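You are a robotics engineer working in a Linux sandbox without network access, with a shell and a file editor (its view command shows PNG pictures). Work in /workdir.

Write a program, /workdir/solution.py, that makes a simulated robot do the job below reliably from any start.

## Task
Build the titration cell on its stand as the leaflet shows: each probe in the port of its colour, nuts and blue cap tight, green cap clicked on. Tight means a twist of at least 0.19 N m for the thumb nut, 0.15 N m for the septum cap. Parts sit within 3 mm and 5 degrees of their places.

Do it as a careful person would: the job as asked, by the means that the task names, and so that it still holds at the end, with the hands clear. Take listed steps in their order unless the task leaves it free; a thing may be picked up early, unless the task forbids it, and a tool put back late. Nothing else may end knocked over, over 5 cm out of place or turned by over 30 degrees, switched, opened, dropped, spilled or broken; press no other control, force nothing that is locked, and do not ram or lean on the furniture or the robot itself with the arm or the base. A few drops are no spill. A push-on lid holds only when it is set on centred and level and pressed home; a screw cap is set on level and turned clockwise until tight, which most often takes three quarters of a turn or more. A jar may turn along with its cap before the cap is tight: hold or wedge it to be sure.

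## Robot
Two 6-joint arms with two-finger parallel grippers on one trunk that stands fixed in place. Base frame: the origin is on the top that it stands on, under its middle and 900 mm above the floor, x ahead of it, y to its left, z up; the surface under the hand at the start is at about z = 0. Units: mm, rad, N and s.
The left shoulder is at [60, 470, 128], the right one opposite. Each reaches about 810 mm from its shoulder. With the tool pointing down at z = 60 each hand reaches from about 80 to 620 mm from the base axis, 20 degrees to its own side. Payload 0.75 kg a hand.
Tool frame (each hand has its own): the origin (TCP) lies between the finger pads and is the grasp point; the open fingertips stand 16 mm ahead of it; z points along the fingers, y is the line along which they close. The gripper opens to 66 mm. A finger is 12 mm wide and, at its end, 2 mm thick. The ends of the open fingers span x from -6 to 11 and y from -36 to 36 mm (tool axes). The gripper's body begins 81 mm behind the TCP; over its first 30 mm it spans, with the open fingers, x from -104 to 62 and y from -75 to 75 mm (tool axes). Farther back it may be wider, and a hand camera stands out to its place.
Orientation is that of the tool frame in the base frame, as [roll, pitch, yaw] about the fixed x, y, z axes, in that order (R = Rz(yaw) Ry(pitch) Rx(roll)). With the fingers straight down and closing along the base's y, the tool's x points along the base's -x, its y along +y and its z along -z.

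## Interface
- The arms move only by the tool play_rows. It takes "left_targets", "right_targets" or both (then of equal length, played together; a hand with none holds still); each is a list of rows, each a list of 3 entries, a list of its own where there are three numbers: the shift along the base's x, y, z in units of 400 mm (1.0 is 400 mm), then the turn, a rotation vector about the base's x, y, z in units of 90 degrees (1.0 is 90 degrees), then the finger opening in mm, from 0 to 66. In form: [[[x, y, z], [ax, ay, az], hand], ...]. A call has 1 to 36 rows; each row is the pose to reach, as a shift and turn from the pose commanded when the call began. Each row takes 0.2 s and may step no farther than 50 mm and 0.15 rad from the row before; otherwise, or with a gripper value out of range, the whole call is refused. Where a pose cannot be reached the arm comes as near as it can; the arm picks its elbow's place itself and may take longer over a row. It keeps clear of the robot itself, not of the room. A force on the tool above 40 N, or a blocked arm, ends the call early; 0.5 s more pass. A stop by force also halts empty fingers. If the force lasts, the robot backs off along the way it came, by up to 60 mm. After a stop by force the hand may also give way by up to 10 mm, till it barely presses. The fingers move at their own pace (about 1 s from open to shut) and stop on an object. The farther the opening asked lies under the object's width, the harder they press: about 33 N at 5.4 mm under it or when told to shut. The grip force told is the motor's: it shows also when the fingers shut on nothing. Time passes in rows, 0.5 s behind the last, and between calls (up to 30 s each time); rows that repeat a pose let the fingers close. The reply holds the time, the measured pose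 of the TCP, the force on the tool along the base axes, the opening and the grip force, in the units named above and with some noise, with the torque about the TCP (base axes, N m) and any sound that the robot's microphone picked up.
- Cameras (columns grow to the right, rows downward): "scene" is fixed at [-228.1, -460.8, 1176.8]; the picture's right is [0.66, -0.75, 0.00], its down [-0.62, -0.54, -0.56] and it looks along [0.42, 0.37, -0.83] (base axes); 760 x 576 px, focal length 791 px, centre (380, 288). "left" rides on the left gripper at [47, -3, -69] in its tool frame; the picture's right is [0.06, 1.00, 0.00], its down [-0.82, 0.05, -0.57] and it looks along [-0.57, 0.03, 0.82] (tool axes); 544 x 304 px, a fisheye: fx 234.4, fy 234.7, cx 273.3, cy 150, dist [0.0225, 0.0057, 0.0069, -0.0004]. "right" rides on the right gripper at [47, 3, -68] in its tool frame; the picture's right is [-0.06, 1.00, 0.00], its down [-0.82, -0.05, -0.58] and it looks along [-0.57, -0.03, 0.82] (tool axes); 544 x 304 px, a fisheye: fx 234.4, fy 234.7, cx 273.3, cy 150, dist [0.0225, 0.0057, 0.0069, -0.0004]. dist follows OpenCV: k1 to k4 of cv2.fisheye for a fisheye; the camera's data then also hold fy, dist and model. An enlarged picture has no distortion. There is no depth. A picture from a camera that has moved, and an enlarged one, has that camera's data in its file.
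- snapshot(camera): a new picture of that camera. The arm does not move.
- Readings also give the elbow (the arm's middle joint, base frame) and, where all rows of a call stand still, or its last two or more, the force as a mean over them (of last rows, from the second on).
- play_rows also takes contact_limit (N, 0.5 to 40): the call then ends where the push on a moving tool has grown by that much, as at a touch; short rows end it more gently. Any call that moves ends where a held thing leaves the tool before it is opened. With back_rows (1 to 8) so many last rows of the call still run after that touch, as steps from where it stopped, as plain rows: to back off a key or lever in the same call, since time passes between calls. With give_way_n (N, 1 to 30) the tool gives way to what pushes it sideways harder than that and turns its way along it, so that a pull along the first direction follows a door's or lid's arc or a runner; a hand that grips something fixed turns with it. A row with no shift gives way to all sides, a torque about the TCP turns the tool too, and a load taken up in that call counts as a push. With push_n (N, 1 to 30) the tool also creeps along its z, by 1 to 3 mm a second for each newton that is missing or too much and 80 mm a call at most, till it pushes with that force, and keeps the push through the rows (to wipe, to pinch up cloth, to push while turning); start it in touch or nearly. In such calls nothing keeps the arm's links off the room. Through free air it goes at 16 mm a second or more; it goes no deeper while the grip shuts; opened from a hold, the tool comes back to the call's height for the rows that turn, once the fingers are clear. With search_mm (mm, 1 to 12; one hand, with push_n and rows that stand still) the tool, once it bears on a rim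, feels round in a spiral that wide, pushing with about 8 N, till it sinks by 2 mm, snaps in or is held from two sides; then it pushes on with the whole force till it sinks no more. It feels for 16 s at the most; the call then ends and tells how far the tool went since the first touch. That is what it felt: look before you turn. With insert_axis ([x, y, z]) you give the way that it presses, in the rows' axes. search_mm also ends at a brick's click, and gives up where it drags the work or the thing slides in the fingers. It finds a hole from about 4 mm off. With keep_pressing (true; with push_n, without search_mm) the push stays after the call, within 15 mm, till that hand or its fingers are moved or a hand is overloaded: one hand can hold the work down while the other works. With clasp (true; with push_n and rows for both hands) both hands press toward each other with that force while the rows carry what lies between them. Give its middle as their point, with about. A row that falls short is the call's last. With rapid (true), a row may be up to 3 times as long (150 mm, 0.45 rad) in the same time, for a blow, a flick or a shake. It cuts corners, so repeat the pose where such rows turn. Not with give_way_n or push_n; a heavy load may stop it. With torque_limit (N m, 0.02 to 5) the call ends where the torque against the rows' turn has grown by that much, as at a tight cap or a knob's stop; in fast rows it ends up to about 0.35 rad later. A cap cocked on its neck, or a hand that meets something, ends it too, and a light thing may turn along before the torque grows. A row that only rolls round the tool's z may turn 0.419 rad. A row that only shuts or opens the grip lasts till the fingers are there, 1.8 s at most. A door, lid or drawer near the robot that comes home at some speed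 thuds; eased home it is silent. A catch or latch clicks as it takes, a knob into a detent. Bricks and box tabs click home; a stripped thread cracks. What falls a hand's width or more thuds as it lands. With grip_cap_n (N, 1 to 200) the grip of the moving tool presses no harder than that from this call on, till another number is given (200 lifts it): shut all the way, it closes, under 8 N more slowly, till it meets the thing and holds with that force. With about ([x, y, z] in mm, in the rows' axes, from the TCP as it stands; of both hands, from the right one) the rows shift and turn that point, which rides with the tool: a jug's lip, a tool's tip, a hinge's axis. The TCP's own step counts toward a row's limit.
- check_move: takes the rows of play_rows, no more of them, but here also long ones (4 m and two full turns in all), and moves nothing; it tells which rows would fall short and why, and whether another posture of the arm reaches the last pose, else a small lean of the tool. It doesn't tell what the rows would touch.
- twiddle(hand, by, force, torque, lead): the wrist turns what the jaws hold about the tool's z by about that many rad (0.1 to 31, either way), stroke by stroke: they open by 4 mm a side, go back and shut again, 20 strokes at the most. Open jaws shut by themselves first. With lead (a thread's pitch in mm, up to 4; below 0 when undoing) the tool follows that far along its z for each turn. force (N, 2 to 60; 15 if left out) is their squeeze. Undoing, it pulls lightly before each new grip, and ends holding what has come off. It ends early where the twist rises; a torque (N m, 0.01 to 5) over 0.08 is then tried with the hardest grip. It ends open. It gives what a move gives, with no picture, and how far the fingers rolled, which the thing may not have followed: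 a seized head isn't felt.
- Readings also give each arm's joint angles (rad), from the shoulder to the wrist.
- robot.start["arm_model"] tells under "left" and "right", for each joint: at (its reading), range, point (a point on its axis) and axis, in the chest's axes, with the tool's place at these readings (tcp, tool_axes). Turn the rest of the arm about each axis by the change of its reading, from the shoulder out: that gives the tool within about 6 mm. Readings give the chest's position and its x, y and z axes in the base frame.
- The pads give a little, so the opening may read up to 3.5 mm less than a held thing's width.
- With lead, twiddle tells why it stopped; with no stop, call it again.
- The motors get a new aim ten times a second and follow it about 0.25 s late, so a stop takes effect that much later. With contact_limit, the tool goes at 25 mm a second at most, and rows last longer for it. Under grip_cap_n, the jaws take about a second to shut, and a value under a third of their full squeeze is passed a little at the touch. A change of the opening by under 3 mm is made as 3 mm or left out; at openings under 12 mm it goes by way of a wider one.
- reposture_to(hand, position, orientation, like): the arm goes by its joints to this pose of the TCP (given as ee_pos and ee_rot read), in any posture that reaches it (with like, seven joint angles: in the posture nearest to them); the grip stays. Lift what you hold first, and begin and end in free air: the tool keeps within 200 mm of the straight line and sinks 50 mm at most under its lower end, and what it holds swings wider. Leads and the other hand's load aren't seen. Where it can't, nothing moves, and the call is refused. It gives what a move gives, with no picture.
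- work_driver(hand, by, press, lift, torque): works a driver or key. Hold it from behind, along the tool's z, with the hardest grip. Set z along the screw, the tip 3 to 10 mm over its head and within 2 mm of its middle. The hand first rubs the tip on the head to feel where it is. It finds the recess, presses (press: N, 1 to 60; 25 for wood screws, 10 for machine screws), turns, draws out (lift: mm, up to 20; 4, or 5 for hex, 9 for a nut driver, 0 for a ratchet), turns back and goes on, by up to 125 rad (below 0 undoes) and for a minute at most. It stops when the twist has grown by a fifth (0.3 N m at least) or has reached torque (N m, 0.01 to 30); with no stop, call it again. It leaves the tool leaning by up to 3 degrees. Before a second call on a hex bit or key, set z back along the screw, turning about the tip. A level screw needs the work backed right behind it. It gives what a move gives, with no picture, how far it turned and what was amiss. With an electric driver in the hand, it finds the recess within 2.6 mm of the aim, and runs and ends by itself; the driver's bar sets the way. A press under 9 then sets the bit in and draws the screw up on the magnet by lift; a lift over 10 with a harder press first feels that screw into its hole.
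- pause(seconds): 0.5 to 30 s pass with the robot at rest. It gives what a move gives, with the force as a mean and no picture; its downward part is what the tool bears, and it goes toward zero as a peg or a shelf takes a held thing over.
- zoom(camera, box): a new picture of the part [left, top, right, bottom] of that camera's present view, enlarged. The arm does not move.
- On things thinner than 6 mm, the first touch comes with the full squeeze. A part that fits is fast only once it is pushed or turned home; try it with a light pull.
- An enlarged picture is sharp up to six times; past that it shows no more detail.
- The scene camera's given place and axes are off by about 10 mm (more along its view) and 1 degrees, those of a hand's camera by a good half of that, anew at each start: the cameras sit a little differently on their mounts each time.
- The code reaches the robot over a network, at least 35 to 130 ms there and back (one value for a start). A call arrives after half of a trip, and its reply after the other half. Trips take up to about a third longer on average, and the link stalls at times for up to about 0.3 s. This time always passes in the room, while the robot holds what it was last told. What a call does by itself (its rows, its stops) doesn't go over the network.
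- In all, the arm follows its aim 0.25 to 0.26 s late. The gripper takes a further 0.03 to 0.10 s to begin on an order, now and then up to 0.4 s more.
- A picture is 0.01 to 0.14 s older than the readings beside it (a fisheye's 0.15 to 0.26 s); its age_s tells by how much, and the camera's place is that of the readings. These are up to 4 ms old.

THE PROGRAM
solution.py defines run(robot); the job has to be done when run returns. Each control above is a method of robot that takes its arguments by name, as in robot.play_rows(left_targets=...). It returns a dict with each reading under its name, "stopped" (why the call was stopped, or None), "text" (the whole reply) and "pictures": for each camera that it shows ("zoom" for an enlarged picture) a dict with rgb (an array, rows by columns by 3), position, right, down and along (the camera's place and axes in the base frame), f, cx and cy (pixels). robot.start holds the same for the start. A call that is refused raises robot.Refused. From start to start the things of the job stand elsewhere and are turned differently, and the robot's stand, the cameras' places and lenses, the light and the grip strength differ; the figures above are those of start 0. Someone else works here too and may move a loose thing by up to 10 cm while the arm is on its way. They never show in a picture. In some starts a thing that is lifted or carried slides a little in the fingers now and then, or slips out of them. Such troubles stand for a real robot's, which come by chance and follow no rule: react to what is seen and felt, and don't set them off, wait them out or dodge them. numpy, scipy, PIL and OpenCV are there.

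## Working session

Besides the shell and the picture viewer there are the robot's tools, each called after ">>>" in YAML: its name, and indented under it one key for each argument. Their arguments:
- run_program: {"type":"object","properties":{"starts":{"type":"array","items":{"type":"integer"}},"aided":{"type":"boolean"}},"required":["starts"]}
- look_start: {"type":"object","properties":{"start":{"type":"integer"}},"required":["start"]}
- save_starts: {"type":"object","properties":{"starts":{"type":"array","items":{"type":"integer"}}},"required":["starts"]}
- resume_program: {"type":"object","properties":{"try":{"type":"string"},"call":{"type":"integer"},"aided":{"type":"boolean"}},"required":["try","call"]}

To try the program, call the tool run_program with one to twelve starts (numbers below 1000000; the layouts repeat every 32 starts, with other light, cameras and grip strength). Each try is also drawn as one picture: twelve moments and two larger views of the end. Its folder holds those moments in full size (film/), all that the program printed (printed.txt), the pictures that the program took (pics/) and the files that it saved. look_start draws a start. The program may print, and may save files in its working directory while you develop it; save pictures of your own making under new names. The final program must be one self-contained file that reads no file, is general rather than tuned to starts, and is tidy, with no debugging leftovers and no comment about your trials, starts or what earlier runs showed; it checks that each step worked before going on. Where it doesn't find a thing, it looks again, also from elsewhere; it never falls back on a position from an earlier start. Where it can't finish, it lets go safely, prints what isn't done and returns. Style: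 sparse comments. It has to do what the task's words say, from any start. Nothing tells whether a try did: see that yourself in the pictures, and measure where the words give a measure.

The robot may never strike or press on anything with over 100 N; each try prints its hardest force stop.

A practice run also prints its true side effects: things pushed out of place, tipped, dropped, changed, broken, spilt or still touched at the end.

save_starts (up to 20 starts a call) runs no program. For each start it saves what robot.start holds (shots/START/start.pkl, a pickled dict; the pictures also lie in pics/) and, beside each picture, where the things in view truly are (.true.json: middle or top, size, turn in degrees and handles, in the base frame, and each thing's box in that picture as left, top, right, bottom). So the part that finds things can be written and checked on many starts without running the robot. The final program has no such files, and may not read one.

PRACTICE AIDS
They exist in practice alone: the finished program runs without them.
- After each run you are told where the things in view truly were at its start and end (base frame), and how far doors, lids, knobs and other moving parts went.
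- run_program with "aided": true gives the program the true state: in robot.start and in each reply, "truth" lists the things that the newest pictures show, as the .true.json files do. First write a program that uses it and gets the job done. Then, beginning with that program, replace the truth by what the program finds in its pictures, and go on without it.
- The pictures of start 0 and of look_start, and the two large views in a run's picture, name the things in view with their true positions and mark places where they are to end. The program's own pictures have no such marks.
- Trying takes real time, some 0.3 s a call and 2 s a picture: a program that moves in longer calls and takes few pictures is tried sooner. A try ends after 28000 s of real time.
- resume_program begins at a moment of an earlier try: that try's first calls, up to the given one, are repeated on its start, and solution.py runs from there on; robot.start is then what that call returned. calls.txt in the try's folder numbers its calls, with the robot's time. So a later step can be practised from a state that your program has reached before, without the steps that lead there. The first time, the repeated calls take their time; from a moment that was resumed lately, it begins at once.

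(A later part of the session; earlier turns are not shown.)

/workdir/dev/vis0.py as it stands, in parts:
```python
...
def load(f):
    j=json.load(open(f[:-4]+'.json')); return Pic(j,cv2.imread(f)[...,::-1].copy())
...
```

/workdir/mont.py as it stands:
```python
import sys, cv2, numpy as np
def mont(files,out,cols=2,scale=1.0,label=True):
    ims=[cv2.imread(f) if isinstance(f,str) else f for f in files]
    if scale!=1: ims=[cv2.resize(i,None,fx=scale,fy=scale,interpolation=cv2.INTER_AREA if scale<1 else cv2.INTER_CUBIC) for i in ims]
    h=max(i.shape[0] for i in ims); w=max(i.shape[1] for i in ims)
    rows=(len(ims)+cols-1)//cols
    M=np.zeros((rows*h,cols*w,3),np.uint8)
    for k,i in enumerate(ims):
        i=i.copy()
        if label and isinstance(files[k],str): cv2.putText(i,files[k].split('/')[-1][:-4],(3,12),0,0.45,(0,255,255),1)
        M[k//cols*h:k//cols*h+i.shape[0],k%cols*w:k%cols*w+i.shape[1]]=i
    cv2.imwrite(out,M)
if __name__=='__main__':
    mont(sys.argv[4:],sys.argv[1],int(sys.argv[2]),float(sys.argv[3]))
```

View /workdir/start0/pics/000_scene.png

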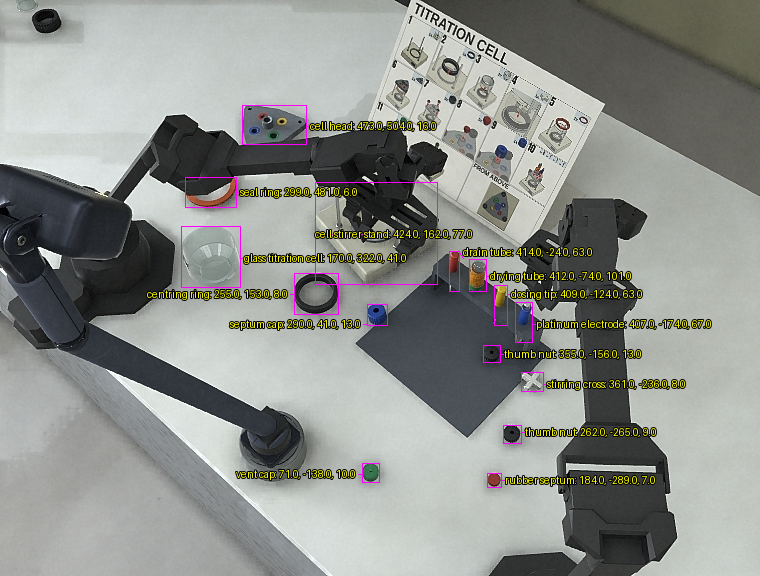

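View /workdir/tmp/a.png

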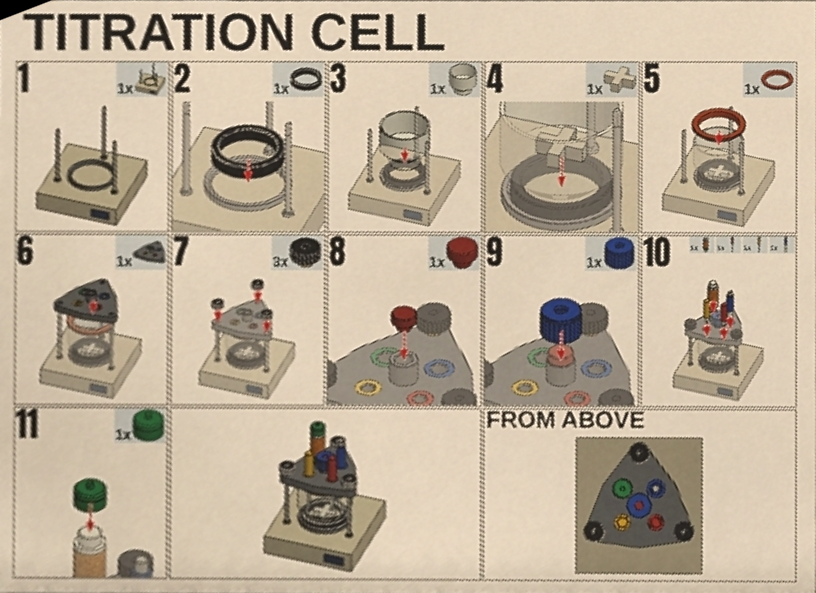

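```bash
cd /workdir; ls tmp runs/003_start2/pics runs/006_start5/pics | head -120; cat shots/0/pics/000_scene.true.json | head -c 2500; cat dev/c1.py dev/c3.py dev/e2.py
```

```text
runs/003_start2/pics:
000_left.json
000_left.png
000_right.json
000_right.png
000_scene.json
000_scene.png
001_zoom.json
001_zoom.png
002_zoom.json
002_zoom.png
003_zoom.json
003_zoom.png
004_zoom.json
004_zoom.png
005_zoom.json
005_zoom.png
006_zoom.json
006_zoom.png
007_zoom.json
007_zoom.png
008_zoom.json
008_zoom.png

runs/006_start5/pics:
000_left.json
000_left.png
000_right.json
000_right.png
000_scene.json
000_scene.png
006_zoom.json
006_zoom.png
007_zoom.json
007_zoom.png
008_zoom.json
008_zoom.png
009_zoom.json
009_zoom.png
010_zoom.json
010_zoom.png
011_zoom.json
011_zoom.png
012_zoom.json
012_zoom.png
014_zoom.json
014_zoom.png
015_zoom.json
015_zoom.png
016_zoom.json
016_zoom.png
017_zoom.json
017_zoom.png
018_zoom.json
018_zoom.png
019_zoom.json
019_zoom.png
020_zoom.json
020_zoom.png
021_zoom.json
021_zoom.png
022_zoom.json
022_zoom.png
026_zoom.json
026_zoom.png
027_zoom.json
027_zoom.png
029_zoom.json
029_zoom.png
030_zoom.json
030_zoom.png
032_zoom.json
032_zoom.png
033_zoom.json
033_zoom.png
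036_zoom.json
036_zoom.png
037_zoom.json
037_zoom.png
039_zoom.json
039_zoom.png
040_zoom.json
040_zoom.png
046_zoom.json
046_zoom.png
047_zoom.json
047_zoom.png
050_zoom.json
050_zoom.png
051_zoom.json
051_zoom.png
053_zoom.json
053_zoom.png
054_zoom.json
054_zoom.png
056_zoom.json
056_zoom.png
057_zoom.json
057_zoom.png
060_zoom.json
060_zoom.png
061_zoom.json
061_zoom.png
066_zoom.json
066_zoom.png
067_zoom.json
067_zoom.png
069_zoom.json
069_zoom.png
070_zoom.json
070_zoom.png
074_zoom.json
074_zoom.png
075_zoom.json
075_zoom.png
077_zoom.json
077_zoom.png
079_zoom.json
079_zoom.png

{"time_s": 0.0, "things": [{"name": "cell stirrer stand", "centre": [424.0, 162.0, 77.0], "size": [160.0, 170.0, 153.0], "yaw": 167.0, "tilt": 0, "foot_top_z": [0.0, 153.0], "box": [315, 182, 437, 284]}, {"name": "centring ring", "centre": [255.0, 153.0, 8.0], "size": [78.0, 78.0, 16.0], "yaw": -71.0, "tilt": 0, "foot_top_z": [0.0, 16.0], "box": [294, 273, 338, 314]}, {"name": "glass titration cell", "centre": [170.0, 322.0, 41.0], "size": [94.0, 94.0, 82.0], "yaw": -117.0, "tilt": 0, "foot_top_z": [0.0, 82.0], "box": [181, 226, 240, 287]}, {"name": "stirring cross", "centre": [361.0, -236.0, 8.0], "size": [38.0, 38.0, 12.0], "yaw": -178.0, "tilt": 7, "foot_top_z": [0.0, 17.0], "box": [521, 372, 543, 391]}, {"name": "seal ring", "centre": [299.0, 481.0, 6.0], "size": [100.0, 100.0, 12.0], "yaw": 94.0, "tilt": 0, "foot_top_z": [0.0, 12.0], "box": [185, 177, 236, 207]}, {"name": "cell head", "centre": [473.0, 504.0, 16.0], "size": [138.0, 131.0, 32.0], "yaw": 111.0, "tilt": 0, "foot_top_z": [0.0, 32.0], "box": [242, 105, 306, 144]}, {"name": "rubber septum", "centre": [184.0, -289.0, 7.0], "size": [20.0, 20.0, 14.0], "yaw": -110.0, "tilt": 0, "foot_top_z": [0.0, 14.0], "box": [487, 473, 501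, 487]}, {"name": "drying tube", "centre": [412.0, -74.0, 101.0], "size": [24.0, 24.0, 80.0], "yaw": -93.0, "tilt": 0, "foot_top_z": [61.0, 141.0], "box": [469, 259, 486, 291]}, {"name": "platinum electrode", "centre": [407.0, -174.0, 67.0], "size": [16.0, 16.0, 118.0], "yaw": -93.0, "tilt": 0, "foot_top_z": [8.0, 126.0], "box": [515, 302, 532, 342]}, {"name": "dosing tip", "centre": [409.0, -124.0, 63.0], "size": [14.0, 14.0, 110.0], "yaw": -93.0, "tilt": 0, "foot_top_z": [8.0, 118.0], "box": [494, 285, 507, 325]}, {"name": "drain tube", "centre": [414.0, -24.0, 63.0], "size": [14.0, 14.0, 110.0], "yaw": -93.0, "tilt": 0, "foot_top_z": [8.0, 118.0], "box": [449, 251, 459, 291]}, {"name": "thumb nut", "centre": [262.0, -265.0, 9.0], "size": [26.0, 26.0, 17.0], "yaw": 75.0, "tilt": 0, "foot_top_z": [0.0, 17.0], "box": [503, 425, 521, 443]}, {"name": "thumb nut", "centre": [605.0, -212.0, 9.0], "size": [26.0, 26.0, 17.0], "yaw": 133.0, "tilt": 0, "foot_top_z": [0.0, 17.0]}, {"name": "thumb nut", "centre": [355.0, -156.0, 13.0], "size": [26.0, 26.0, 17.0], "yaw": 99.0, "tilt": 0, "foot_top_z": [4.0, 21.0], "box": [483, 345, 500, 362]}, {"name": "septum cap", "centre": [290.0, 41.0, 13.0], "size": [31.0, 31.0, 21.0], "yaw": -113.0, "tilt": 11, "foot_top_z": [-1.0, 27.0], "box"from vis0 import *
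import sys
sys.path.insert(0,'..')
from mont import mont
BEIGE=np.array([1,0.5,-1.5])
def stand(eye,g):
    zt,zr,ro,ri,rr,rho,hx,hy,rod=g
    L=[circle(ro,zr,-BEIGE*.5-.3),circle(ri,zr,BEIGE*.5+.3)]
    X,t,e,w=L[0]; L[0]=tuple(x[((eye-X)*e).sum(1)<0] for x in L[0])
    X,t,e,w=L[1]; L[1]=tuple(x[((eye-X)*e).sum(1)>0] for x in L[1])
    for a in np.radians([90,210,330]):
        o=rr*np.array([np.cos(a),np.sin(a)])
        L.append(sides(eye,[*o,50],[*o,134],rod,n=14))
        c=circle(3,153,n=10,o=o); L.append(c)
    for k,(a,b) in enumerate([(hx,hy),(hy,hx)]*2):
        R=Rz(k*np.pi/2); out=R@[1,0,0]
        if eye@out<a: L.append(sides(eye,R@[a-rho,-b+10,zt-rho],R@[a-rho,b-10,zt-rho],rho,BEIGE,20,only=out))
    return join(L)
G0=[34,40,46,39.6,65,3,80,85,3.5]
def fmask(pic):
    m=(pic.rgb.max(2)<70).astype(np.uint8); return m
def fit(pic,Tco,g,mask,coarse=True):
    def vis(Tco):
        E=stand(inv(Tco)[:3,3],g); uv,n,Xc=project(pic,Tco,E)
        ok=(uv>3).all(1)&(uv<540).all(1)&(Xc[:,2]>10); i=np.clip(uv,0,543).astype(int); ok&=mask[i[:,1],i[:,0]]==0
        return tuple(x[ok] for x in E),uv[ok],n[ok],Xc[ok],ok
    if coarse:
        E,uv,n,Xc,_=vis(Tco); k=(E[3]!=0).any(1)
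        if k.sum()<20: return None
        gy,gx=np.gradient(cv2.GaussianBlur(pic.L@BEIGE.astype(np.float32),(0,0),2.5))
        best=[]
        for rx in np.radians(np.arange(-7,7.1,.5)):
          for ry in np.radians(np.arange(-7,7.1,.5)):
            u=pic.px(Xc[k]@rv([rx,ry,0]).T); i=np.clip(u,0,543).astype(int)
            r=-(gx[i[:,1],i[:,0]]*n[k,0]+gy[i[:,1],i[:,0]]*n[k,1])*np.sign(E[3][k]@BEIGE)
            best.append((np.clip(r,-.02,.02).sum(),rx,ry))
        _,rx,ry=max(best); Tco=T(rv([rx,ry,0]))@Tco
    for rng in ([12,8,6,4,3,2,2,1.5] if coarse else [2,1.5,1.5]):
        E,uv,n,Xc,vi=vis(Tco)
        if len(uv)<30: return None
        d,ok,b=find_edges(pic,uv,n,E[3],rng)
        if rng>5: ok&=(E[3]!=0).any(1)
        J=np.stack([((pic.px(Xc+dx)-uv)*n).sum(1)/1e-3 for dx in [np.cross(e*1e-3,Xc) for e in np.eye(3)]+list(np.eye(3)*1e-3)],1)
        x=np.zeros(6)
        for _ in range(5):
            r=d-J@x; w=ok/(1+(r/(rng*.3))**2)
            H=J.T@(J*w[:,None])+np.diag([1e3]*3+[.02]*3); x=np.linalg.solve(H,J.T@(w*d))
        Tco=T(rv(x[:3]),x[3:])@Tco
    Jg=[]
    for k in range(len(g)):
        g2=np.array(g,float); g2[k]+=1e-3; E2=stand(inv(Tco)[:3,3],g2); E1=stand(inv(Tco)[:3,3],g)
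        if len(E2[0])!=len(vi) or len(E1[0])!=len(vi): Jg=None;break
        Jg.append(((pic.px(ap(Tco,E2[0][vi]))-pic.px(ap(Tco,E1[0][vi])))*n).sum(1)/1e-3)
    return dict(T=Tco,uv=uv,ok=ok&(abs(r)<.7),H=H,r=r,w=w,J=J,Jg=None if Jg is None else np.array(Jg).T,d=d)
if __name__=='__main__':
    data=[]
    for s in [1,6,7,10]:
        D=pickle.load(open(f'../runs/005_start{s}/log.pkl','rb')); th=D['start']['truth'][0]
        Tw=T(Rz(np.radians(th['yaw'])),[*th['centre'][:2],0])
        pics=[Pic(r) for r in D['log']]
        mask=cv2.dilate((np.mean([fmask(p) for p in pics],0)>.8).astype(np.uint8),np.ones((7,7)))
        for p in pics:
            F=fit(p,inv(p.T)@Tw,G0,mask)
            if F: data.append(dict(s=s,pic=p,Tw=Tw,F=F,mask=mask))
    g=np.array(G0,float)
    for it in range(4):
        A=np.diag([10,0.01,.01,.01,.01,.01,1e6,1e6,.01]);b=np.zeros(9)
        for e in data:
            F=e['F']
            if F['Jg'] is None or F['ok'].mean()<.45: continue
            J,Jg,w=F['J'],F['Jg'],F['w']; K=np.linalg.solve(F['H'],J.T@(Jg*w[:,None])); Jr=Jg-J@K
            A+=Jr.T@(Jr*w[:,None]); b+=Jr.T@(w*F['r'])
        g+=np.linalg.solve(A,b)*1.3
        for e in data: e['F']=fit(e['pic'],e['F']['T'],g,e['mask'],False) or e['F']
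        print(g,np.mean([e['F']['ok'].mean() for e in data]))
    print(np.array([e['F']['ok'].mean() for e in data]))
    ims=[draw(e['pic'],e['F']['uv'][~e['F']['ok']],draw(e['pic'],e['F']['uv'][e['F']['ok']]),(0,0,255)) for e in data[::20]]
    mont(ims,'../tmp/a.png',3)
    pickle.dump([dict(s=e['s'],rec={k:v for k,v in e['pic'].d.items() if k!='png'},Tread=e['pic'].T,Tw=e['Tw'],Tco=e['F']['T'],H=e['F']['H'],ok=e['F']['ok'].mean()) for e in data],open('c1.pkl','wb'))
from c1 import *
g=np.array([34.3,39.5,46.5,39.2,65,4,80,85,3.2])
def campose(rec,Tread,x):
    h=rec['hand']; q=myq(h,rec['q']); C=chain(h,q); Tt=T(rec['R'],rec['p'])
    u=np.array([np.cos(q[0]),np.sin(q[0]),0]); re,rw,rt=[(C[i][:3,3]-SH[h])@u for i in (2,4,5)]
    dq=x[:6].copy(); dq[1]+=x[12]*(rw-400)/400; dq[2]+=x[13]*(rw-re-290)/300; dq[4]+=x[14]*(rt-rw)/200
    return fk(h,q+dq)@inv(C[-1])@Tt@xf(x[6:12])@inv(Tt)@Tread
sig=np.r_[[.03]*6,[.012]*3,[6]*3,[.02]*3,.3,.3,.005]
def Tco(p,Tw,x): return inv(campose(p.d,p.T,x))@Tw@T(Rz(x[17]),[x[15],x[16],0])
def tw(M): return np.r_[lg(M[:3,:3]),M[:3,3]]
out=[]
for s in map(int,sys.argv[1:]):
    D=pickle.load(open(f'../runs/005_start{s}/log.pkl','rb')); th=D['start']['truth'][0]
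    Tw=T(Rz(np.radians(th['yaw'])),[*th['centre'][:2],0])
    pics=[Pic(r) for r in D['log']]
    mask=cv2.dilate((np.mean([fmask(p) for p in pics],0)>.8).astype(np.uint8),np.ones((7,7)))
    x=np.zeros(18)
    for rng in [40,30,25,20,15,10,8,6,4,3,3,2,2]:
        Js=[];ds=[]
        for p in pics:
            M=Tco(p,Tw,x); E=stand(inv(M)[:3,3],g); uv,n,Xc=project(p,M,E)
            ok=(uv>3).all(1)&(uv<540).all(1)&(Xc[:,2]>10); i=np.clip(uv,0,543).astype(int); ok&=mask[i[:,1],i[:,0]]==0
            if rng>10: ok&=(E[3]!=0).any(1)
            if ok.sum()<10: continue
            uv,n,Xc,w=uv[ok],n[ok],Xc[ok],E[3][ok]
            d,ok,b=find_edges(p,uv,n,w,rng)
            J=np.stack([((p.px(Xc+dx)-uv)*n).sum(1)/1e-3 for dx in [np.cross(e*1e-3,Xc) for e in np.eye(3)]+list(np.eye(3)*1e-3)],1)
            K=np.array([tw(Tco(p,Tw,x+e*sig*1e-3)@inv(M))/1e-3 for e in np.eye(18)]).T
            Js.append((J@K)[ok]); ds.append(d[ok])
        J=np.vstack(Js); d=np.concatenate(ds); dx=np.zeros(18)
        for _ in range(6):
            r=d-J@dx; w=1/(1+(r/(rng*.3))**2)/(rng*2)**2
            dx=np.linalg.solve(J.T@(J*w[:,None])+np.eye(18),J.T@(w*d)-x/sig)
        x+=dx*sig
    print(s,'med',np.median(abs(r)),'b',np.degrees(x[:6]),'mount',np.degrees(x[6:9]),x[9:12],'sag',np.degrees(x[12:15]),x[15:])
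    for p in pics:
        M=Tco(p,Tw,x); F=fit(p,M,g,mask,False)
        if F is None: continue
        for _ in range(3): F=fit(p,F['T'],g,mask,False) or F
        out.append(dict(s=s,rec={k:v for k,v in p.d.items() if k!='png'},Tread=p.T,Tw=Tw,Tco=F['T'],H=F['H'],ok=F['ok'].mean(),x=x,pred=M,F=F,pic=p,mask=mask))
for it in range(6):
    A=np.diag([10,0.01,.01,.01,.01,.01,1e6,1e6,.01]);b=np.zeros(9)
    for e in out:
        F=e['F']
        if F['Jg'] is None or F['ok'].mean()<.6: continue
        J,Jg,w=F['J'],F['Jg'],F['w']; K=np.linalg.solve(F['H'],J.T@(Jg*w[:,None])); Jr=Jg-J@K
        A+=Jr.T@(Jr*w[:,None]); b+=Jr.T@(w*F['r'])
    g+=np.linalg.solve(A,b)*1.3
    for e in out: e['F']=fit(e['pic'],e['F']['T'],g,e['mask'],False) or e['F']; e['Tco']=e['F']['T']; e['ok']=e['F']['ok'].mean(); e['H']=e['F']['H']
    print(g,np.mean([e['F']['ok'].mean() for e in out]))
ims=[draw(e['pic'],e['F']['uv'][~e['F']['ok']],draw(e['pic'],e['F']['uv'][e['F']['ok']]),(0,0,255)) for e in out[::20]]
mont(ims,'../tmp/a.png',3)
pickle.dump([{k:v for k,v in e.items() if k not in('pic','F','mask')} for e in out],open('c3.pkl','wb'))
for e in out[::4]:
    A=inv(e['pred']);B=inv(e['Tco']); M=inv(T(e['rec']['R'],e['rec']['p']))@e['Tread']; A=e['Tw']@A@inv(M);B=e['Tw']@B@inv(M)
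    print(e['s'],'%.2f'%e['ok'],B[:3,3]-A[:3,3],np.degrees(lg(B[:3,:3]@A[:3,:3].T)))
import cv2
def run(robot):
    L=Arm(robot,'left');R=Arm(robot,'right'); sc=robot.start['pictures']['scene']; log=[]
    Rc=np.array([sc['right'],sc['down'],sc['along']])
    def zoom(P,size,tag,**kw):
        c=Rc@(np.array(P)-sc['position']); u=c[:2]/c[2]*sc['f']+[sc['cx'],sc['cy']]; h=max(48,size/2/c[2]*sc['f'])
        box=[float(x) for x in (max(0,u[0]-h),max(0,u[1]-h),min(760,u[0]+h),min(576,u[1]+h))]
        try: pic=robot.zoom(camera='scene',box=box)['pictures']['zoom']
        except robot.Refused as e: print(tag,e); return
        rec={k:v for k,v in pic.items() if k!='rgb'}; rec.update(png=cv2.imencode('.png',pic['rgb'][...,::-1])[1],tag=tag,**kw); log.append(rec)
    for a in (L,R):
        p=a.cp.copy(); p[2]=300; a.go(p,a.cR)
        p=SH[a.h]+[200,200*(1 if a.h=='left' else -1),170]; a.go(p,orient(a.h,p))
    for t in robot.start['truth']:
        zoom(t['centre'],max(t['size'])*1.3,t['name'],truth=t)
    for a in (L,R):
        p=SH[a.h]+[330,0,-30]; p0=p+[0,0,150]
        a.go(p0,orient(a.h,p0,0,0.0))
        for w in (66,50,30,15,0):
            a.rel([0,0,0],w=w,hold=3); a.shot([100,0,444,150],'f'); a.shot([170,60,375,200],'fz')
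        a.rel([0,0,0],w=66,hold=3)
        if a is L: p=SH[a.h]+[200,200,170]; a.go(p,orient(a.h,p))
    a=R
    p=np.array([300,-250,260.])
    v=p-sc['position']; v/=np.linalg.norm(v)
    z=np.array([0,0,-1.]); z-=v*(v@z); z/=np.linalg.norm(z)
    if v[2]>-0.8:
      for k,Rr in enumerate([np.c_[np.cross(v,z),v,z],np.c_[v,np.cross(z,v),z]]):
        c=[Rr,Rr@np.diag([-1,-1,1])]; Rr=min(c,key=lambda m:np.linalg.norm(lg(m@orient('right',p).T)))
        a.go(p,Rr,hold=2)
        for w in (66,0):
            a.rel([0,0,0],w=w,hold=3)
            zoom(a.p-a.R[:,2]*90,300,'grip',p=a.p,R=a.R,width=a.width); zoom(a.p-a.R[:,2]*25,100,'gripz',p=a.p,R=a.R,width=a.width)
    pickle.dump(dict(scene=log,left=L.log,right=R.log,start={k:v for k,v in robot.start.items() if k!='pictures'}),open('log.pkl','wb'))
```

```bash
cd /workdir; cat > dev/m2.py <<'E'
import pickle,cv2,sys,numpy as np
sys.path.insert(0,'/workdir')
from mont import mont
D=pickle.load(open('/workdir/runs/006_start5/log.pkl','rb'))
ims=[cv2.imdecode(r['png'],1)[:,92:668] for r in D['scene'][:16]]
print([r['tag'] for r in D['scene']])
mont(ims,'/workdir/tmp/b.png',4,0.62)
D=pickle.load(open('/workdir/runs/005_start1/log.pkl','rb'))
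ims=[cv2.imdecode(r['png'],1) for r in D['log'][::5]]
mont(ims,'/workdir/tmp/c.png',3,0.9)
E
python3 dev/m2.py
```

```text
['cell stirrer stand', 'centring ring', 'glass titration cell', 'stirring cross', 'seal ring', 'cell head', 'rubber septum', 'drying tube', 'platinum electrode', 'dosing tip', 'drain tube', 'thumb nut', 'thumb nut', 'thumb nut', 'septum cap', 'vent cap', 'grip', 'gripz', 'grip', 'gripz', 'grip', 'gripz', 'grip', 'gripz']
```

View /workdir/tmp/b.png

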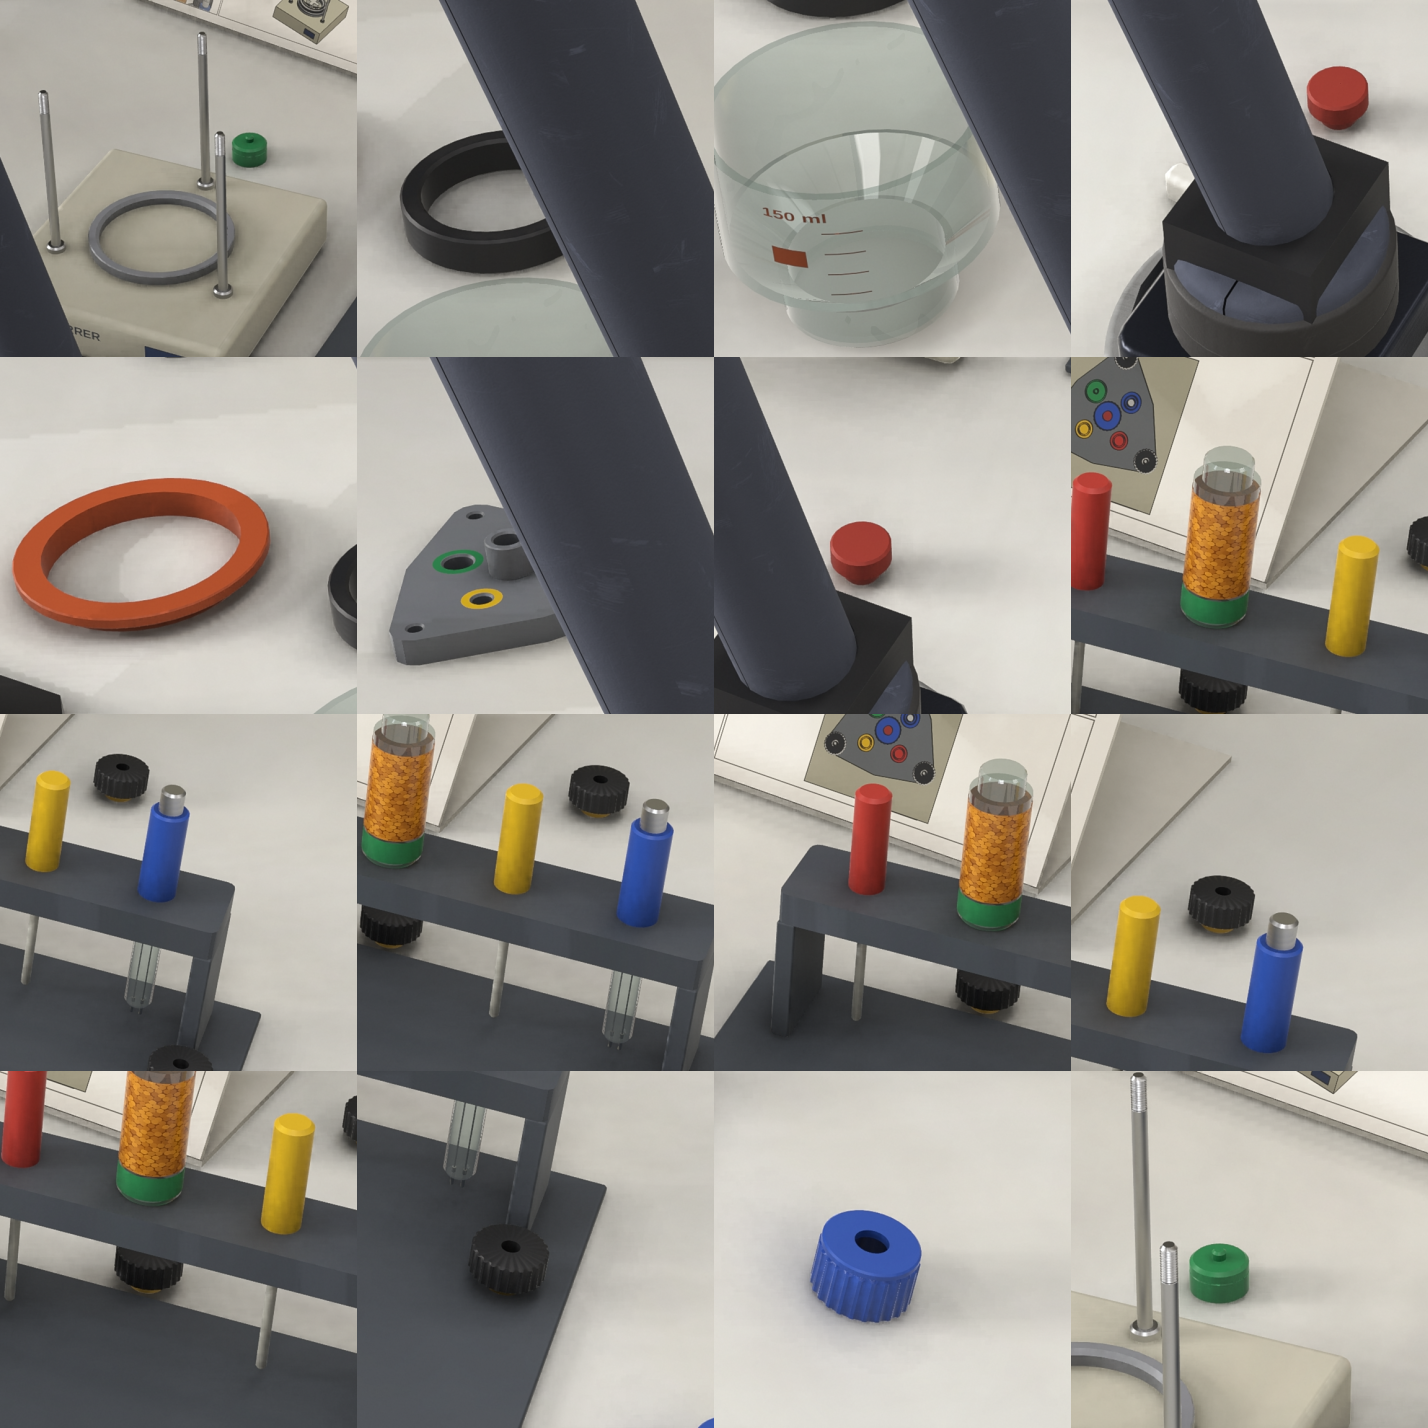

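View /workdir/tmp/c.png

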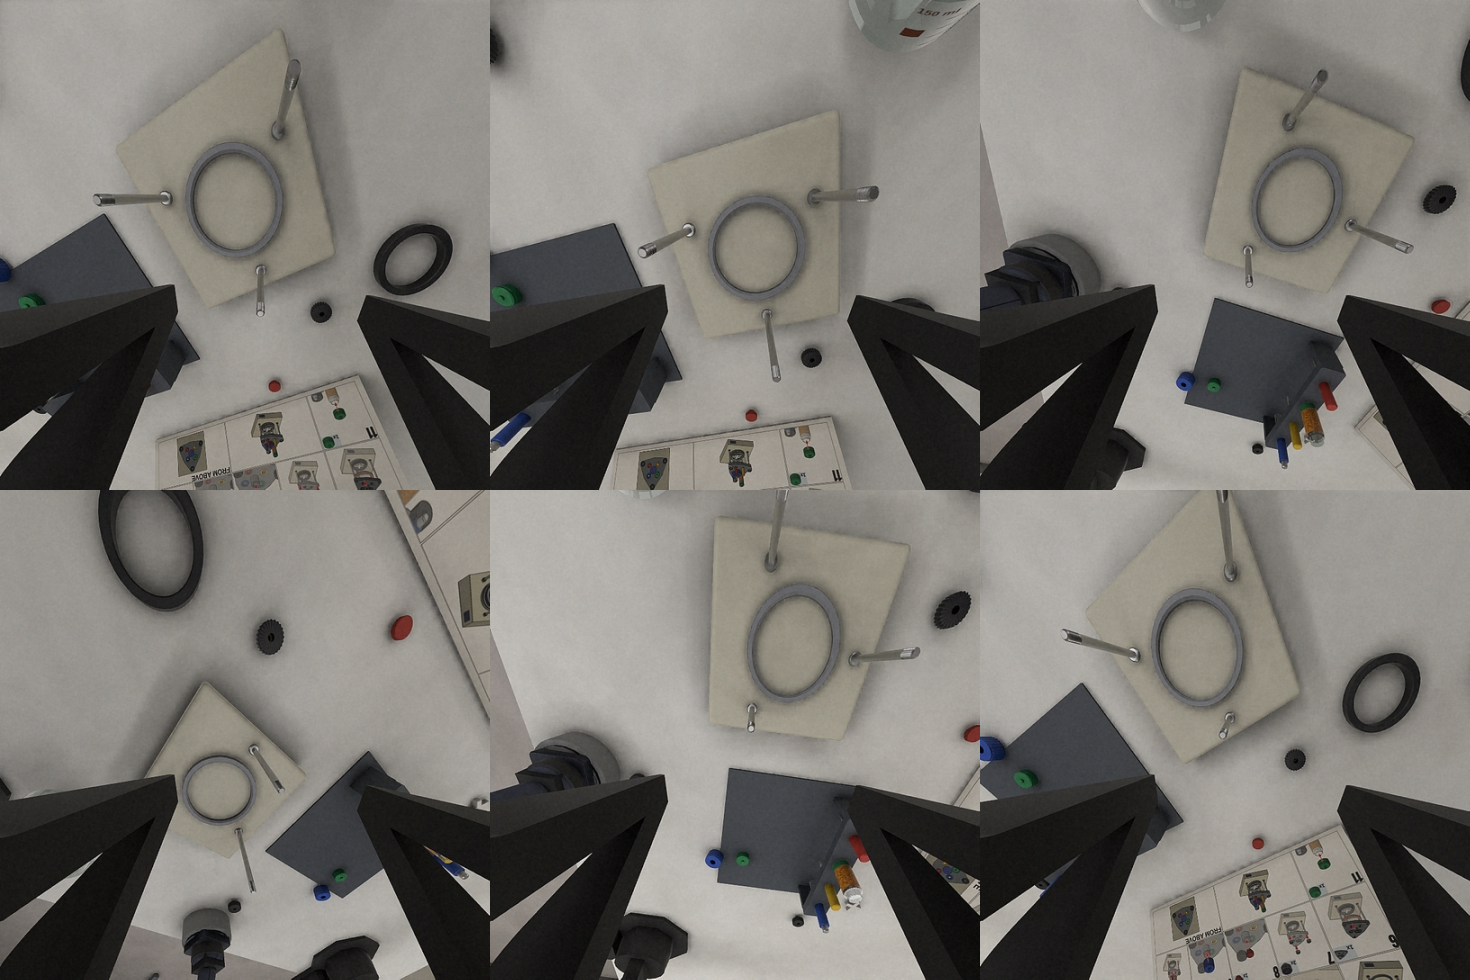

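```bash
cd /workdir; cat > dev/m2.py <<'E'
import pickle,cv2,sys,numpy as np
sys.path.insert(0,'/workdir')
from mont import mont
D=pickle.load(open('/workdir/runs/006_start5/log.pkl','rb'))
g=lambda im:(255*(im/255.)**.55).astype(np.uint8)
ims=[g(cv2.imdecode(D['left'][i]['png'],1)) for i in (0,4,8,1,5,9)]
mont(ims,'/workdir/tmp/b.png',3,0.9)
mont([f'/workdir/shots/{i}/pics/000_scene.png' for i in range(20)],'/workdir/tmp/c.png',5,0.5)
E
python3 dev/m2.py
```

```text
(no output)
```

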